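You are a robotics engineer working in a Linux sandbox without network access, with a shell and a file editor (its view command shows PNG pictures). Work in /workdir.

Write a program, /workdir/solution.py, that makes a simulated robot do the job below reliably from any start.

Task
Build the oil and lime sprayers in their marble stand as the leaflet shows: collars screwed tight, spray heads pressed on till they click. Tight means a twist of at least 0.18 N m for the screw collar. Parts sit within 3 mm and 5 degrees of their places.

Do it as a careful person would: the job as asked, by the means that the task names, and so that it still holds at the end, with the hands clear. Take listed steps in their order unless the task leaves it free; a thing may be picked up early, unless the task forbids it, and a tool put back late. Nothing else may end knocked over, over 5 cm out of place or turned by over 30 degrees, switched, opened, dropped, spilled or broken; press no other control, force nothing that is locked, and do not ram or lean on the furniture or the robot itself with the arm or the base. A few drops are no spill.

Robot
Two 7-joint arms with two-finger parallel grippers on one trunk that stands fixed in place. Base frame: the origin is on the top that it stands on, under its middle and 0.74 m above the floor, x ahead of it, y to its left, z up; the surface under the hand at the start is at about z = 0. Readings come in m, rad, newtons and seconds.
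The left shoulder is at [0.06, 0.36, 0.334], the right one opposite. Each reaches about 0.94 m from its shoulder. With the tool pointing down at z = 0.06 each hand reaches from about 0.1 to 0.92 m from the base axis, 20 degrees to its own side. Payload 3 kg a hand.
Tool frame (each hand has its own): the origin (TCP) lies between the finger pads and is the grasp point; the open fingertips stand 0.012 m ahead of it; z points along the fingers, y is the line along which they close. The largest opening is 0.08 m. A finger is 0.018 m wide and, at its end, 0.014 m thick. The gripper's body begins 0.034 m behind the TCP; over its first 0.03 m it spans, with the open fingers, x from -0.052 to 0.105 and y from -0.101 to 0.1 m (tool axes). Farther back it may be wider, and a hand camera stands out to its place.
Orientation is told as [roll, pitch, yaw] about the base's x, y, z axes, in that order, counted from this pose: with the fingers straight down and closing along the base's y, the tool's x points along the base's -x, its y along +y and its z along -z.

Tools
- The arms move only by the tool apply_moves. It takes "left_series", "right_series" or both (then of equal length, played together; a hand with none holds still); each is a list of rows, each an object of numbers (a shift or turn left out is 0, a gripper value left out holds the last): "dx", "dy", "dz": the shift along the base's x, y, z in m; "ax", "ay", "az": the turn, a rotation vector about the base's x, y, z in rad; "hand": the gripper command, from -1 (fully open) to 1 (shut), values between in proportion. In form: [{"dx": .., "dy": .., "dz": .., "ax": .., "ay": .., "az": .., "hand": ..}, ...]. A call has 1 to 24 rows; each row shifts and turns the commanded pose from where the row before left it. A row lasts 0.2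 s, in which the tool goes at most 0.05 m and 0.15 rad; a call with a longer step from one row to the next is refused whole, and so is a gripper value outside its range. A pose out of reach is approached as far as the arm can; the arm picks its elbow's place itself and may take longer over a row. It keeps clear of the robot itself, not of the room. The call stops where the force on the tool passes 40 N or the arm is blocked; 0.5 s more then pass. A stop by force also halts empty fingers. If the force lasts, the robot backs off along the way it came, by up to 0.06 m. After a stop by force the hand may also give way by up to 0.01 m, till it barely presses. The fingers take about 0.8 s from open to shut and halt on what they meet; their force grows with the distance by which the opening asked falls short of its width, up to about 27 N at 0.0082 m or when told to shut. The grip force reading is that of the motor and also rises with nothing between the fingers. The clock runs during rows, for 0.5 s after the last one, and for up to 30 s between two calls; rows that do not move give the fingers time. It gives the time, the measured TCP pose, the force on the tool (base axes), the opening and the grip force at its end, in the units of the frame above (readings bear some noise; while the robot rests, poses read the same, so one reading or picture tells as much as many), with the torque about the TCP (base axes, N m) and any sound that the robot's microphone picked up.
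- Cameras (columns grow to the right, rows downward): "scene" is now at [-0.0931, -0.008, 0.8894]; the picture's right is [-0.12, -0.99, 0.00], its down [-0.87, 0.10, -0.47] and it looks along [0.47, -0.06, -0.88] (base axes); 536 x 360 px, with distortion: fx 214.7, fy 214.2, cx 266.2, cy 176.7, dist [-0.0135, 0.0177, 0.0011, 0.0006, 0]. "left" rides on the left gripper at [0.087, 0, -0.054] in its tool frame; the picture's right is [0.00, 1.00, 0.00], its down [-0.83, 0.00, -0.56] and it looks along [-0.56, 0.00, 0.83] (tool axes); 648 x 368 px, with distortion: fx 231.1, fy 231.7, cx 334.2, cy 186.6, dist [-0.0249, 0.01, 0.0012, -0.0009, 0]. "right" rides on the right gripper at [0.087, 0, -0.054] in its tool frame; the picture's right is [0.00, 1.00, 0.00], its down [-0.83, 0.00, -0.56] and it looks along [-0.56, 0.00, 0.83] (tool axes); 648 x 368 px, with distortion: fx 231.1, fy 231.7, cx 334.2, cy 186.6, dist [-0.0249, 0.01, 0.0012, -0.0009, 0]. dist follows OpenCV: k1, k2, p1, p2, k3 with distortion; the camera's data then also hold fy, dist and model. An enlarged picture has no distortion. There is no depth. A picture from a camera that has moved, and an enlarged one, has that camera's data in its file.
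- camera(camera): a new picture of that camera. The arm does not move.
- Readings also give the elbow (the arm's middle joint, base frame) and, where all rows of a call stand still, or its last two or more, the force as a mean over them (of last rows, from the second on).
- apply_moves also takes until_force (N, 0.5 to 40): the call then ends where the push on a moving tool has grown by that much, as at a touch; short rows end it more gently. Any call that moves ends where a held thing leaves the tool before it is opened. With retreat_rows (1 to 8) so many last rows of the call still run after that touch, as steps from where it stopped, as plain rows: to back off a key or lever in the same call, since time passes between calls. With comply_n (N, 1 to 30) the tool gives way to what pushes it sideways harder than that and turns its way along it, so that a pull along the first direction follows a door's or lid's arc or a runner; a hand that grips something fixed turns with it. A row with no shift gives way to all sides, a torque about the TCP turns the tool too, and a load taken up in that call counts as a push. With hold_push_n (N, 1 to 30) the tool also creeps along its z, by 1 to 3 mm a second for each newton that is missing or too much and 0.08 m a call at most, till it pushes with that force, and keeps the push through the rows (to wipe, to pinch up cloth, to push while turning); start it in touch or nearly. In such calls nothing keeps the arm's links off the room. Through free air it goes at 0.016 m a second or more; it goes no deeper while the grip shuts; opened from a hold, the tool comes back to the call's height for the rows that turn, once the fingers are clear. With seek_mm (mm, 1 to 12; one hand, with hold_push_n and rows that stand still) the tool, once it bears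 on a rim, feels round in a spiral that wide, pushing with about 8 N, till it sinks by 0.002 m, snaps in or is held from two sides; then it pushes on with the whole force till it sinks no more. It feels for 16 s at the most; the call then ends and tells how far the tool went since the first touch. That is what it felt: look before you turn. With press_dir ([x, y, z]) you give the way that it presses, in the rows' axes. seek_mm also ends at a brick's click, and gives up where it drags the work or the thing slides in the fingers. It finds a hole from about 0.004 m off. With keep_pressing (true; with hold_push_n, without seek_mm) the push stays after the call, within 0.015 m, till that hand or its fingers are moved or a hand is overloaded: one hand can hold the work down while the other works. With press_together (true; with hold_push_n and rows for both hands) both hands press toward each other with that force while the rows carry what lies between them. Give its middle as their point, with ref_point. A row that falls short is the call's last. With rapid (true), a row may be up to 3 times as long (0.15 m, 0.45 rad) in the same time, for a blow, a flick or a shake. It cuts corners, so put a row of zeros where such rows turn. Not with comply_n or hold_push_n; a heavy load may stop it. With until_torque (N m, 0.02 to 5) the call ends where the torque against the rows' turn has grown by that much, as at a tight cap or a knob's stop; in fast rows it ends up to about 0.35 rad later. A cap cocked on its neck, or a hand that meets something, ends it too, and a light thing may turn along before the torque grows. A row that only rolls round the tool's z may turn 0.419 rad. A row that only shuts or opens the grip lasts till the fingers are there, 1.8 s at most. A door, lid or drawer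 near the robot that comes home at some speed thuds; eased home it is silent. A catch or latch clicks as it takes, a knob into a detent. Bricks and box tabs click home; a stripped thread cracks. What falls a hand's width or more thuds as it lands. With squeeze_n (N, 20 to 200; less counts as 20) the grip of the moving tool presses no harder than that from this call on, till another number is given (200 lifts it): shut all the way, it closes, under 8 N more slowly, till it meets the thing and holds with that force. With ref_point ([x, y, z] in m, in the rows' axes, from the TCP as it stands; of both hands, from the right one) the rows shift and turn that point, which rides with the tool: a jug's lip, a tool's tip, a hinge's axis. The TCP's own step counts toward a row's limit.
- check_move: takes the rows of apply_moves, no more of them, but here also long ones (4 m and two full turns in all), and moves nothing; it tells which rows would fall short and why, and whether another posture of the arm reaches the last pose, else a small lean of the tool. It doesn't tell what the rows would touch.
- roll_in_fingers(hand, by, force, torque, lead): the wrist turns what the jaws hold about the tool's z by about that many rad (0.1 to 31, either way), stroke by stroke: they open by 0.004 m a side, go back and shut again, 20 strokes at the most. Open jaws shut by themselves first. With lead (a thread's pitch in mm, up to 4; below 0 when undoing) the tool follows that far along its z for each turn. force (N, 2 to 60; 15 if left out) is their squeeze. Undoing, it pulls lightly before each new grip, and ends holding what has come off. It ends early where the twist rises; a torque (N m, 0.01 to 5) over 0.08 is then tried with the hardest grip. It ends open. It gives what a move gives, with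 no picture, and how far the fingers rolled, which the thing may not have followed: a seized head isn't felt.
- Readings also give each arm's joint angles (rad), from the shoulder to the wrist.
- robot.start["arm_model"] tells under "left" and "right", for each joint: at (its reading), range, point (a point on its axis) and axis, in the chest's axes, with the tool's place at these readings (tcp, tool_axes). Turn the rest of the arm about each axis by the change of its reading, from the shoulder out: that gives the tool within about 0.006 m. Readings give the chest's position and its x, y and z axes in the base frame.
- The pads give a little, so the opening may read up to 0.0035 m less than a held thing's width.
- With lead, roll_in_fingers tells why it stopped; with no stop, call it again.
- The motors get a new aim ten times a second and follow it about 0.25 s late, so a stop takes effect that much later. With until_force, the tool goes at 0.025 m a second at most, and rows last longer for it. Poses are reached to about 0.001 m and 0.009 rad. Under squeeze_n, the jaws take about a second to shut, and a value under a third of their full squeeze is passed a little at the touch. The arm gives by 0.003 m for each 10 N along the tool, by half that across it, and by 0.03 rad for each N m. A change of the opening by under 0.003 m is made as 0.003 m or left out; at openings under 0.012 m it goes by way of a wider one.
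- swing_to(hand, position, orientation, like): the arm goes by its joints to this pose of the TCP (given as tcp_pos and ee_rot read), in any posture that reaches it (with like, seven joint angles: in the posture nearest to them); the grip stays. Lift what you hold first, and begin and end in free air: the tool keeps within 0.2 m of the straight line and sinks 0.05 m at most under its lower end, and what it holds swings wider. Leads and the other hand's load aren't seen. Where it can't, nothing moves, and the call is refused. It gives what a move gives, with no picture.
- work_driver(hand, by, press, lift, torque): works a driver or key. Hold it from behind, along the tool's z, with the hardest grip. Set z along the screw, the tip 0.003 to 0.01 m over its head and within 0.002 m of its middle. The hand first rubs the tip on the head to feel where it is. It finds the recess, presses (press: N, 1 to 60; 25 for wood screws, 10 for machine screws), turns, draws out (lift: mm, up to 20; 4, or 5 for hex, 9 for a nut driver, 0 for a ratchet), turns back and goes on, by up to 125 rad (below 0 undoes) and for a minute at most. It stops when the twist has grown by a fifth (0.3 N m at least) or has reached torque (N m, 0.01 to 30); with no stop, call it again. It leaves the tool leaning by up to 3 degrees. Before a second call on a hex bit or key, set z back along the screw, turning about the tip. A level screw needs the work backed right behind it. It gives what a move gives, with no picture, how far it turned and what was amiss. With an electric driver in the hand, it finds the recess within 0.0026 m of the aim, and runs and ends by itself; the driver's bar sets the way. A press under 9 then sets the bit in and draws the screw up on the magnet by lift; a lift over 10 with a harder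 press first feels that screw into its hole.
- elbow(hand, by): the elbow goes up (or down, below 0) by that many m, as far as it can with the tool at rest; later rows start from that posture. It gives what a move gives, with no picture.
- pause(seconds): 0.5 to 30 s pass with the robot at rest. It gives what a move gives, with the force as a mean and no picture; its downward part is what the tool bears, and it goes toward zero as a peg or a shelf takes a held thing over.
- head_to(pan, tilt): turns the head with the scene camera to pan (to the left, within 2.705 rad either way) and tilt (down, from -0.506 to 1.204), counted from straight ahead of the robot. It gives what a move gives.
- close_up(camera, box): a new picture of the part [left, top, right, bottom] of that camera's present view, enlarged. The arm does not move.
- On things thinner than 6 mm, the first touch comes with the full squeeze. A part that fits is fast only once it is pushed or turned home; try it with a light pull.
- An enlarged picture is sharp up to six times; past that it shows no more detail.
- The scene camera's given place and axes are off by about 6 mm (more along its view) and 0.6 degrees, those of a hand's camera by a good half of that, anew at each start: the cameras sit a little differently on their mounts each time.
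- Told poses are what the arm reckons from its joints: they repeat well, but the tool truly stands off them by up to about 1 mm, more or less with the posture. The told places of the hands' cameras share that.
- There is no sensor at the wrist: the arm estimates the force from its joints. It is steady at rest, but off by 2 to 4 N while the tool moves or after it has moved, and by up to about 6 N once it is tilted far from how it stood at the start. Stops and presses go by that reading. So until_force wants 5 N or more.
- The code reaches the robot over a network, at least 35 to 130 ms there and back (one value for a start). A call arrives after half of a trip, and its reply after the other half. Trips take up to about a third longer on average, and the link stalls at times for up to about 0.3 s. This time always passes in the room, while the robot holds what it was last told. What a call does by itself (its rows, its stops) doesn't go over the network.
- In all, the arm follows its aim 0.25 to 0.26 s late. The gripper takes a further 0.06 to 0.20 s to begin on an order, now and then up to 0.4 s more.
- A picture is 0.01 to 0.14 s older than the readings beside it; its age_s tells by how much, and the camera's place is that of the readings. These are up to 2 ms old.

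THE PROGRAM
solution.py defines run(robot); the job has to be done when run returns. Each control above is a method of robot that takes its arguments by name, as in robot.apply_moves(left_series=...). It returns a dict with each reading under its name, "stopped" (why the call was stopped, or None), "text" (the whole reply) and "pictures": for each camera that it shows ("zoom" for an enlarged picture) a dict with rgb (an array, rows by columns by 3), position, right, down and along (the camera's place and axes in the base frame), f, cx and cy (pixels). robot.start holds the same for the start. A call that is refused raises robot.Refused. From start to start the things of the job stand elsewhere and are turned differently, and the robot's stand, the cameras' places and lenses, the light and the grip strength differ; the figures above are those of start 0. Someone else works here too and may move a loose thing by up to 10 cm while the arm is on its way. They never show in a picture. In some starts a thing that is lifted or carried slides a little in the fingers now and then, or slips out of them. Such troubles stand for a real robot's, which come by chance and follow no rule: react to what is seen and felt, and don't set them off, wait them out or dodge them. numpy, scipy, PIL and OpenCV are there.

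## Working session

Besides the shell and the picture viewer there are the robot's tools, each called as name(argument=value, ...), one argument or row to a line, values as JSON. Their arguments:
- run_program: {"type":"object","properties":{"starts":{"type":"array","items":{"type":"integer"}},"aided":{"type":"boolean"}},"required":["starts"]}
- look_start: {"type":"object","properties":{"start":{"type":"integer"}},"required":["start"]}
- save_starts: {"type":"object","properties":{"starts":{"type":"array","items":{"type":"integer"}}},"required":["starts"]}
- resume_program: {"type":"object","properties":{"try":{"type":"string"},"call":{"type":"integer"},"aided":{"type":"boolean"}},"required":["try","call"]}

Start 0 reads:
clock: 0.0
left_tcp_pos: [0.6122, 0.1197, 0.3573]
left_ee_rot: [0.0, 0.0, 0.002]
left_contact_force: [0.0, 0.0, 0.0]
left_ft_torque: [0.0, 0.0, 0.0]
left_gripper_width: 0.0799
left_grasp_force: 0.2
left_joint angles: [0.34, 0.147, 0.075, 1.815, -0.012, 1.18, 0.419]
left_elbow: [0.178, 0.3119, 0.635]
right_tcp_pos: [0.517, -0.4555, 0.2772]
right_ee_rot: [-0.004, -0.002, 0.003]
right_contact_force: [0.0, 0.0, 0.0]
right_ft_torque: [0.0, 0.0, 0.0]
right_gripper_width: 0.0799
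right_grasp_force: 0.0
right_joint angles: [-0.213, -0.173, 0.007, 2.419, -0.003, 0.894, -0.206]
right_elbow: [0.0869, -0.365, 0.66]
chest position: [-0.0001, -0.0001, 0.3341]
chest axes: [[1.0, 0.0004, 0.0], [-0.0004, 1.0, 0.0], [0.0, 0.0, 1.0]]
head pan, tilt: [-0.119, 1.077]
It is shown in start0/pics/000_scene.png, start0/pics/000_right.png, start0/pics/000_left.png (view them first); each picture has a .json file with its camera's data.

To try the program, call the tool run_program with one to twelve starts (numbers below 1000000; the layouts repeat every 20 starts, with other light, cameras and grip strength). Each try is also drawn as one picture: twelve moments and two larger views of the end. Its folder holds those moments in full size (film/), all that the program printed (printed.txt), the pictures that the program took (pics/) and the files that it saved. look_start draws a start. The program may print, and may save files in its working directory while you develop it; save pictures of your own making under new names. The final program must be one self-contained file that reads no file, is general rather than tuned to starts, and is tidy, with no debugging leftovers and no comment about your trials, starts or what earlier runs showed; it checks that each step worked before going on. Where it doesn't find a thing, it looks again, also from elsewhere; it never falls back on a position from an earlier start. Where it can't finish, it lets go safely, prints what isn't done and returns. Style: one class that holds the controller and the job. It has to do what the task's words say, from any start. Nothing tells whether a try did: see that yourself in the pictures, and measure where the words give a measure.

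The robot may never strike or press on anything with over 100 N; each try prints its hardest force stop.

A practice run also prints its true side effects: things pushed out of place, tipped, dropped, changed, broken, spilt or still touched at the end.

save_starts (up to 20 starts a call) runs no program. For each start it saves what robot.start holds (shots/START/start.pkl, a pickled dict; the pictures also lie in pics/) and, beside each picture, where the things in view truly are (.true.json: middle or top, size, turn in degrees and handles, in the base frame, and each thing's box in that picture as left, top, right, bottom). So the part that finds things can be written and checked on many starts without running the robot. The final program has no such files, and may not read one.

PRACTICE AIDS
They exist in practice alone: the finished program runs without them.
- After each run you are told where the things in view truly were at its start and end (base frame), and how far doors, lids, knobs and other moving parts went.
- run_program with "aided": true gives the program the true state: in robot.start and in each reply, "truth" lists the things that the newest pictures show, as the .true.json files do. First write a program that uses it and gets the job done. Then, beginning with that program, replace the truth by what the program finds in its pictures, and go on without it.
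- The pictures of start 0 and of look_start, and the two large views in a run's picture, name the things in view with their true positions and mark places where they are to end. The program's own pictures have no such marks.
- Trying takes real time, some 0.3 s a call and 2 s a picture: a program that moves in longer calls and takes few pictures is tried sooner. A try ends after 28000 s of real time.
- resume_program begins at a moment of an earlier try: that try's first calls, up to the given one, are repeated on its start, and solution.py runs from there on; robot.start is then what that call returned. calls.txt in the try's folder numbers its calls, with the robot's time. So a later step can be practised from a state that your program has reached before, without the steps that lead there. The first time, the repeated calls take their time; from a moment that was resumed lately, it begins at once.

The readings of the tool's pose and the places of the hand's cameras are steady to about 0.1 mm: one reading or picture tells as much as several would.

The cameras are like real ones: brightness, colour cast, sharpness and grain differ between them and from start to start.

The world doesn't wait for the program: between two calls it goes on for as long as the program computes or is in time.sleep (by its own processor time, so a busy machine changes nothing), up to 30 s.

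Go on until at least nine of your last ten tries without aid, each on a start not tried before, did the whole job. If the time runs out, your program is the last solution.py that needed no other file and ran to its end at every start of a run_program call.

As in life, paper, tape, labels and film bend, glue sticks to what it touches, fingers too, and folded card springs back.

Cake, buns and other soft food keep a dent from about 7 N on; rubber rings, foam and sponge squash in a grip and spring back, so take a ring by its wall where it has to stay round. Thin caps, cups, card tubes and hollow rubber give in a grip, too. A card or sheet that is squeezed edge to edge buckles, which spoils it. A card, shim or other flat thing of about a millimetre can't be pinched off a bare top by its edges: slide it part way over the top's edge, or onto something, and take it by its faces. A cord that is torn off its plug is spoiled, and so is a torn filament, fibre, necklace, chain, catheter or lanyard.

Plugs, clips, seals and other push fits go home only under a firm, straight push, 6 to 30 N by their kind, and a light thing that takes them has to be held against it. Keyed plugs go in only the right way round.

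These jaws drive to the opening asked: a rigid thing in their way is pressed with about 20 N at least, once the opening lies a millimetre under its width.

```bash
cd /workdir; ls -laR . | head -50; for f in start0/pics/*.json; do echo $f; cat $f; echo; done
```

```text
.:
total 16
drwxr-xr-x  4 agent agent 4096 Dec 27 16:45 .
drwxr-xr-x 22 root  root  4096 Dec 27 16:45 ..
drwxr-xr-x  2 agent agent 4096 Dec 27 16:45 pics
drwxr-xr-x  3 agent agent 4096 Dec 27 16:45 start0

./pics:
total 8
drwxr-xr-x 2 agent agent 4096 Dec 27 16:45 .
drwxr-xr-x 4 agent agent 4096 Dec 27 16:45 ..

./start0:
total 12
drwxr-xr-x 3 agent agent 4096 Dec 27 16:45 .
drwxr-xr-x 4 agent agent 4096 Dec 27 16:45 ..
drwxr-xr-x 2 agent agent 4096 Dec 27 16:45 pics

./start0/pics:
total 944
drwxr-xr-x 2 agent agent   4096 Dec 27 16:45 .
drwxr-xr-x 3 agent agent   4096 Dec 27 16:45 ..
-rw-r--r-- 1 agent agent    273 Jan  1  1970 000_left.json
-rw-r--r-- 1 agent agent 310177 Jan  1  1970 000_left.png
-rw-r--r-- 1 agent agent    274 Jan  1  1970 000_right.json
-rw-r--r-- 1 agent agent 343424 Jan  1  1970 000_right.png
-rw-r--r-- 1 agent agent    276 Jan  1  1970 000_scene.json
-rw-r--r-- 1 agent agent 287857 Jan  1  1970 000_scene.png
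start0/pics/000_left.json
{"position": [0.5251, 0.1201, 0.4094], "right": [-0.0012, 1.0, -0.001], "down": [0.8273, 0.0015, 0.5618], "along": [0.5618, -0.0002, -0.8273], "f": 231.1, "cx": 334.2, "cy": 186.6, "fy": 231.7, "dist": [-0.0249, 0.01, 0.0012, -0.0009, 0], "model": "radial", "age_s": 0.039}
start0/pics/000_right.json
{"position": [0.4304, -0.455, 0.3302], "right": [-0.0032, 1.0, -0.0052], "down": [0.8262, 0.0056, 0.5633], "along": [0.5633, -0.0025, -0.8263], "f": 231.1, "cx": 334.2, "cy": 186.6, "fy": 231.7, "dist": [-0.0249, 0.01, 0.0012, -0.0009, 0], "model": "radial", "age_s": 0.029}
start0/pics/000_scene.json
{"position": [-0.0931, -0.008, 0.8894], "right": [-0.1178, -0.993, 0.0], "down": [-0.8746, 0.1038, -0.4735], "along": [0.4702, -0.0558, -0.8808], "f": 214.7, "cx": 266.2, "cy": 176.7, "fy": 214.2, "dist": [-0.0135, 0.0177, 0.0011, 0.0006, 0], "model": "radial", "age_s": 0.03}
```

View /workdir/start0/pics/000_scene.png

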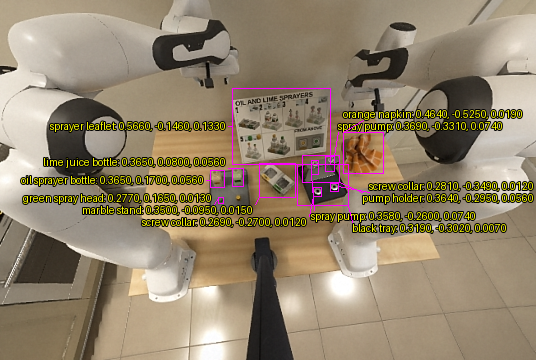

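View /workdir/start0/pics/000_right.png

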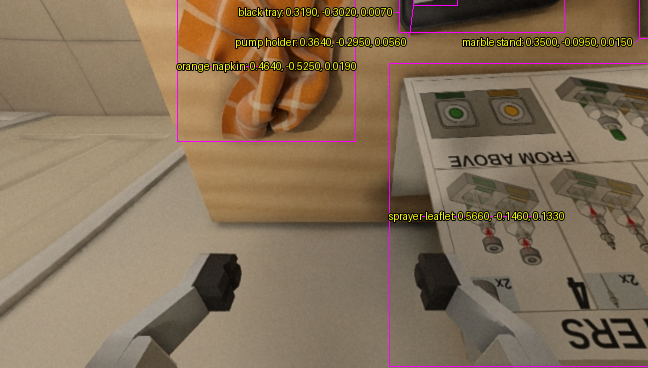

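View /workdir/start0/pics/000_left.png

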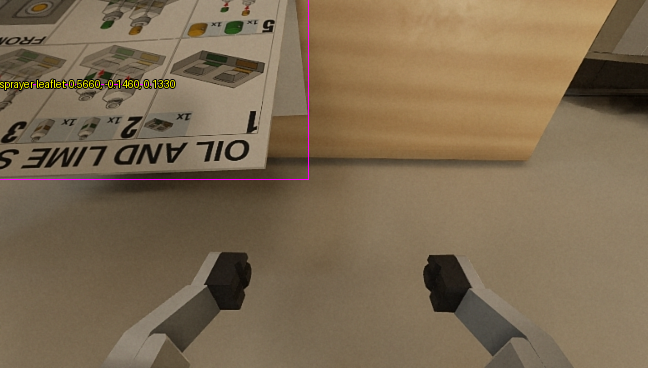

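save_starts(
  starts=[0,1,2,3,4,5,6,7,8,9,10,11,12,13,14,15,16,17,18,19],
)

```text
shots/0: start.pkl, pics/000_scene.true.json, pics/000_right.true.json, pics/000_left.true.json
shots/1: start.pkl, pics/000_scene.true.json, pics/000_right.true.json, pics/000_left.true.json
shots/2: start.pkl, pics/000_scene.true.json, pics/000_right.true.json, pics/000_left.true.json
shots/3: start.pkl, pics/000_scene.true.json, pics/000_right.true.json, pics/000_left.true.json
shots/4: start.pkl, pics/000_scene.true.json, pics/000_right.true.json, pics/000_left.true.json
shots/5: start.pkl, pics/000_scene.true.json, pics/000_right.true.json, pics/000_left.true.json
shots/6: start.pkl, pics/000_scene.true.json, pics/000_right.true.json, pics/000_left.true.json
shots/7: start.pkl, pics/000_scene.true.json, pics/000_right.true.json, pics/000_left.true.json
shots/8: start.pkl, pics/000_scene.true.json, pics/000_right.true.json, pics/000_left.true.json
shots/9: start.pkl, pics/000_scene.true.json, pics/000_right.true.json, pics/000_left.true.json
shots/10: start.pkl, pics/000_scene.true.json, pics/000_right.true.json, pics/000_left.true.json
shots/11: start.pkl, pics/000_scene.true.json, pics/000_right.true.json, pics/000_left.true.json
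shots/12: start.pkl, pics/000_scene.true.json, pics/000_right.true.json, pics/000_left.true.json
shots/13: start.pkl, pics/000_scene.true.json, pics/000_right.true.json, pics/000_left.true.json
shots/14: start.pkl, pics/000_scene.true.json, pics/000_right.true.json, pics/000_left.true.json
shots/15: start.pkl, pics/000_scene.true.json, pics/000_right.true.json, pics/000_left.true.json
shots/16: start.pkl, pics/000_scene.true.json, pics/000_right.true.json, pics/000_left.true.json
shots/17: start.pkl, pics/000_scene.true.json, pics/000_right.true.json, pics/000_left.true.json
shots/18: start.pkl, pics/000_scene.true.json, pics/000_right.true.json, pics/000_left.true.json
shots/19: start.pkl, pics/000_scene.true.json, pics/000_right.true.json, pics/000_left.true.json
```

```bash
cd /workdir; nproc; free -g; python3 -c "import sys,cv2,numpy,scipy,PIL; print(sys.version, cv2.__version__, numpy.__version__, scipy.__version__, PIL.__version__)"; pip list 2>/dev/null | head -50
```

```text
2
               total        used        free      shared  buff/cache   available
Mem:               3           0           3           0           0           3
Swap:              0           0           0
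3.13.15 (main, Aug  5 2026, 12:25:43) [GCC 15.3.0] 4.12.0 2.3.5 1.16.1 12.3.0
```

```bash
cd /workdir; cat shots/0/pics/000_scene.true.json; echo; cat shots/0/pics/000_right.true.json; echo; python3 -c "
import pickle
s=pickle.load(open('shots/0/start.pkl','rb'))
for k,v in s.items():
    if k=='pictures':
        for c,p in v.items(): print(c,{a:(b if a!='rgb' else b.shape) for a,b in p.items()})
    else: print(k,repr(v))
"; ls shots/0/pics
```

```text
{"time_s": 0.0, "things": [{"name": "marble stand", "centre": [0.35, -0.095, 0.015], "size": [0.156, 0.08, 0.03], "yaw": -141.0, "tilt": 0, "foot_top_z": [0.0, 0.03], "box": [259, 163, 295, 197]}, {"name": "oil sprayer bottle", "centre": [0.365, 0.17, 0.056], "size": [0.044, 0.044, 0.104], "yaw": -90.0, "tilt": 0, "foot_top_z": [0.004, 0.108], "box": [210, 170, 224, 187]}, {"name": "spray pump", "centre": [0.358, -0.26, 0.074], "size": [0.025, 0.025, 0.122], "yaw": -81.0, "tilt": 0, "foot_top_z": [0.013, 0.135], "box": [311, 160, 318, 174]}, {"name": "lime juice bottle", "centre": [0.365, 0.08, 0.056], "size": [0.044, 0.044, 0.104], "yaw": -90.0, "tilt": 0, "foot_top_z": [0.004, 0.108], "box": [232, 168, 243, 186]}, {"name": "spray pump", "centre": [0.369, -0.331, 0.074], "size": [0.025, 0.025, 0.122], "yaw": -81.0, "tilt": 0, "foot_top_z": [0.013, 0.135], "box": [325, 156, 334, 171]}, {"name": "screw collar", "centre": [0.269, -0.27, 0.012], "size": [0.034, 0.034, 0.016], "yaw": -81.0, "tilt": 0, "foot_top_z": [0.004, 0.02], "box": [313, 187, 321, 196]}, {"name": "screw collar", "centre": [0.281, -0.349, 0.012], "size": [0.034, 0.034, 0.016], "yaw": -81.0, "tilt": 0, "foot_top_z": [0.004, 0.02], "box": [330, 183, 338, 191]}, {"name": "green spray head", "centre": [0.277, 0.165, 0.013], "size": [0.019, 0.019, 0.018], "yaw":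 -90.0, "tilt": 0, "foot_top_z": [0.004, 0.022], "box": [218, 197, 223, 203]}, {"name": "orange napkin", "centre": [0.464, -0.525, 0.019], "corners": [[0.342, -0.527, 0.001], [0.444, -0.645, 0.001], [0.568, -0.581, 0.006], [0.387, -0.42, 0.001]], "top_z": 0.068, "own_corners": [[0.527, -0.49, 0.018], [0.559, -0.611, 0.021], [0.444, -0.645, 0.001], [0.387, -0.42, 0.001]], "lies_open": 0.38, "box": [343, 132, 383, 173]}, {"name": "pump holder", "centre": [0.364, -0.295, 0.056], "size": [0.146, 0.06, 0.103], "yaw": -81.0, "tilt": 0, "foot_top_z": [0.004, 0.107], "box": [302, 155, 339, 182]}, {"name": "sprayer leaflet", "centre": [0.566, -0.146, 0.133], "size": [0.42, 0.193, 0.265], "yaw": -87.0, "tilt": 0, "foot_top_z": [0.0, 0.265], "box": [232, 88, 330, 164]}, {"name": "black tray", "centre": [0.319, -0.302, 0.007], "size": [0.18, 0.2, 0.013], "yaw": -81.0, "tilt": 0, "foot_top_z": [0.0, 0.013], "box": [297, 164, 348, 205]}]}
{"time_s": 0.0, "things": [{"name": "marble stand", "centre": [0.35, -0.095, 0.015], "size": [0.156, 0.08, 0.03], "yaw": -141.0, "tilt": 0, "foot_top_z": [0.0, 0.03], "box": [639, -8, 673, 38]}, {"name": "oil sprayer bottle", "centre": [0.365, 0.17, 0.056], "size": [0.044, 0.044, 0.104], "yaw": -90.0, "tilt": 0, "foot_top_z": [0.004, 0.108]}, {"name": "spray pump", "centre": [0.358, -0.26, 0.074], "size": [0.025, 0.025, 0.122], "yaw": -81.0, "tilt": 0, "foot_top_z": [0.013, 0.135]}, {"name": "lime juice bottle", "centre": [0.365, 0.08, 0.056], "size": [0.044, 0.044, 0.104], "yaw": -90.0, "tilt": 0, "foot_top_z": [0.004, 0.108]}, {"name": "spray pump", "centre": [0.369, -0.331, 0.074], "size": [0.025, 0.025, 0.122], "yaw": -81.0, "tilt": 0, "foot_top_z": [0.013, 0.135]}, {"name": "screw collar", "centre": [0.269, -0.27, 0.012], "size": [0.034, 0.034,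 0.016], "yaw": -81.0, "tilt": 0, "foot_top_z": [0.004, 0.02]}, {"name": "screw collar", "centre": [0.281, -0.349, 0.012], "size": [0.034, 0.034, 0.016], "yaw": -81.0, "tilt": 0, "foot_top_z": [0.004, 0.02]}, {"name": "green spray head", "centre": [0.277, 0.165, 0.013], "size": [0.019, 0.019, 0.018], "yaw": -90.0, "tilt": 0, "foot_top_z": [0.004, 0.022]}, {"name": "orange napkin", "centre": [0.464, -0.525, 0.019], "corners": [[0.342, -0.527, 0.001], [0.444, -0.645, 0.001], [0.568, -0.581, 0.006], [0.387, -0.42, 0.001]], "top_z": 0.068, "own_corners": [[0.527, -0.49, 0.018], [0.559, -0.611, 0.021], [0.444, -0.645, 0.001], [0.387, -0.42, 0.001]], "lies_open": 0.38, "box": [177, -5, 355, 141]}, {"name": "pump holder", "centre": [0.364, -0.295, 0.056], "size": [0.146, 0.06, 0.103], "yaw": -81.0, "tilt": 0, "foot_top_z": [0.004, 0.107], "box": [413, -4, 457, 5]}, {"name": "sprayer leaflet", "centre": [0.566, -0.146, 0.133], "size": [0.42, 0.193, 0.265], "yaw": -87.0, "tilt": 0, "foot_top_z": [0.0, 0.265], "box": [389, 63, 673, 366]}, {"name": "black tray", "centre": [0.319, -0.302, 0.007], "size": [0.18, 0.2, 0.013], "yaw": -81.0, "tilt": 0, "foot_top_z": [0.0, 0.013], "box": [399, -4, 564, 32]}]}
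stopped None
text 'clock: 0.0\nleft_tcp_pos: [0.6122, 0.1197, 0.3573]\nleft_ee_rot: [0.0, 0.0, 0.002]\nleft_contact_force: [0.0, 0.0, 0.0]\nleft_ft_torque: [0.0, 0.0, 0.0]\nleft_gripper_width: 0.0799\nleft_grasp_force: 0.2\nleft_joint angles: [0.34, 0.147, 0.075, 1.815, -0.012, 1.18, 0.419]\nleft_elbow: [0.178, 0.3119, 0.635]\nright_tcp_pos: [0.517, -0.4555, 0.2772]\nright_ee_rot: [-0.004, -0.002, 0.003]\nright_contact_force: [0.0, 0.0, 0.0]\nright_ft_torque: [0.0, 0.0, 0.0]\nright_gripper_width: 0.0799\nright_grasp_force: 0.0\nright_joint angles: [-0.213, -0.173, 0.007, 2.419, -0.003, 0.894, -0.206]\nright_elbow: [0.0869, -0.365, 0.66]\nchest position: [-0.0001, -0.0001, 0.3341]\nchest axes: [[1.0, 0.0004, 0.0], [-0.0004, 1.0, 0.0], [0.0, 0.0, 1.0]]\nhead pan, tilt: [-0.119, 1.077]'
clock 0.0
left_tcp_pos [0.6122, 0.1197, 0.3573]
left_ee_rot [0.0, 0.0, 0.002]
left_contact_force [0.0, 0.0, 0.0]
left_ft_torque [0.0, 0.0, 0.0]
left_gripper_width 0.0799
left_grasp_force 0.2
left_joint angles [0.34, 0.147, 0.075, 1.815, -0.012, 1.18, 0.419]
left_elbow [0.178, 0.3119, 0.635]
right_tcp_pos [0.517, -0.4555, 0.2772]
right_ee_rot [-0.004, -0.002, 0.003]
right_contact_force [0.0, 0.0, 0.0]
right_ft_torque [0.0, 0.0, 0.0]
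right_gripper_width 0.0799
right_grasp_force 0.0
right_joint angles [-0.213, -0.173, 0.007, 2.419, -0.003, 0.894, -0.206]
right_elbow [0.0869, -0.365, 0.66]
chest position [-0.0001, -0.0001, 0.3341]
chest axes [[1.0, 0.0004, 0.0], [-0.0004, 1.0, 0.0], [0.0, 0.0, 1.0]]
head pan, tilt [-0.119, 1.077]
scene {'position': array([-0.0931, -0.008 ,  0.8894]), 'right': array([-0.1178, -0.993 ,  0.    ]), 'down': array([-0.8746,  0.1038, -0.4735]), 'along': array([ 0.4702, -0.0558, -0.8808]), 'f': 214.7, 'cx': 266.2, 'cy': 176.7, 'fy': 214.2, 'dist': array([-0.0135,  0.0177,  0.0011,  0.0006,  0.    ]), 'model': 'radial', 'age_s': 0.03, 'rgb': (360, 536, 3)}
right {'position': array([ 0.4304, -0.455 ,  0.3302]), 'right': array([-0.0032,  1.    , -0.0052]), 'down': array([0.8262, 0.0056, 0.5633]), 'along': array([ 0.5633, -0.0025, -0.8263]), 'f': 231.1, 'cx': 334.2, 'cy': 186.6, 'fy': 231.7, 'dist': array([-0.0249,  0.01  ,  0.0012, -0.0009,  0.    ]), 'model': 'radial', 'age_s': 0.029, 'rgb': (368, 648, 3)}
left {'position': array([0.5251, 0.1201, 0.4094]), 'right': array([-0.0012,  1.    , -0.001 ]), 'down': array([0.8273, 0.0015, 0.5618]), 'along': array([ 5.618e-01, -2.000e-04, -8.273e-01]), 'f': 231.1, 'cx': 334.2, 'cy': 186.6, 'fy': 231.7, 'dist': array([-0.0249,  0.01  ,  0.0012, -0.0009,  0.    ]), 'model': 'radial', 'age_s': 0.039, 'rgb': (368, 648, 3)}
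arm_model {'left': {'at': [0.33982, 0.14713, 0.0754, 1.81584, -0.01204, 1.17897, 0.41958], 'range': [[-2.86234, 2.86234], [-1.72788, 1.72788], [-2.86234, 2.86234], [0.10472, 3.03687], [-2.86234, 2.86234], [-0.57596, 3.12414], [-3.64774, 2.07694]], 'point': [[0.06, 0.36, 0.0], [0.06, 0.36, 0.0], [0.1037, 0.3446, 0.3126], [0.1783, 0.3116, 0.3006], [0.5317, 0.1553, 0.2302], [0.5317, 0.1553, 0.2302], [0.6121, 0.1195, 0.1232]], 'axis': [[0.0, 0.0, -1.0], [0.3333, 0.9428, 0.0], [-0.1382, 0.0489, -0.9892], [0.4025, 0.9154, -0.011], [-0.8444, 0.3759, 0.3818], [0.4067, 0.9136, 0.0], [-0.0001, 0.0, 1.0]], 'slides': [False, False, False, False, False, False, False], 'tcp': [0.6121, 0.1195, 0.0232], 'tool_axes': [[-1.0, -0.0007, -0.0001], [-0.0007, 1.0, 0.0], [0.0001, 0.0, -1.0]]}, 'right': {'at': [-0.21223, -0.17296, 0.00681, 2.41833, -0.00332, 0.89361, -0.2063], 'range': [[-2.86234, 2.86234], [-1.72788, 1.72788], [-2.86234, 2.86234], [0.10472, 3.03687], [-2.86234, 2.86234], [-0.57596, 3.12414], [-3.64774, 2.07694]], 'point': [[0.06, -0.36, 0.0], [0.06, -0.36, 0.0], [0.0068, -0.3485, 0.3113], [0.0864, -0.3651, 0.3255], [0.4304, -0.437, 0.1501], [0.4304, -0.437, 0.1501], [0.5168, -0.4553, 0.0434]], 'axis': [[0.0, 0.0, 1.0], [0.2106, 0.9776, 0.0], [-0.1682, 0.0362, 0.9851], [0.2041, 0.979, -0.0012], [0.7644, -0.1601, -0.6245], [0.2021, 0.9794, -0.0037], [0.0019, -0.0042, -1.0]], 'slides': [False, False, False, False, False, False, False], 'tcp': [0.517, -0.4557, -0.0566], 'tool_axes': [[-1.0, -0.0028, -0.0019], [-0.0028, 1.0, -0.0042], [0.0019, -0.0042, -1.0]]}}
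000_left.json
000_left.png
000_left.true.json
000_right.json
000_right.png
000_right.true.json
000_scene.json
000_scene.png
000_scene.true.json
```

```bash
cd /workdir; mkdir -p my; python3 -c "
import cv2,numpy as np
ims=[cv2.imread(f'shots/{i}/pics/000_scene.png') for i in range(20)]
for k in range(0,20,10):
    rows=[np.hstack([cv2.resize(ims[k+r*2+c][40:280,60:480],None,fx=1.8,fy=1.8,interpolation=cv2.INTER_CUBIC) for c in range(2)]) for r in range(5)]
    cv2.imwrite(f'my/scenes{k}.png',np.vstack(rows))
"
```

```text
(no output)
```

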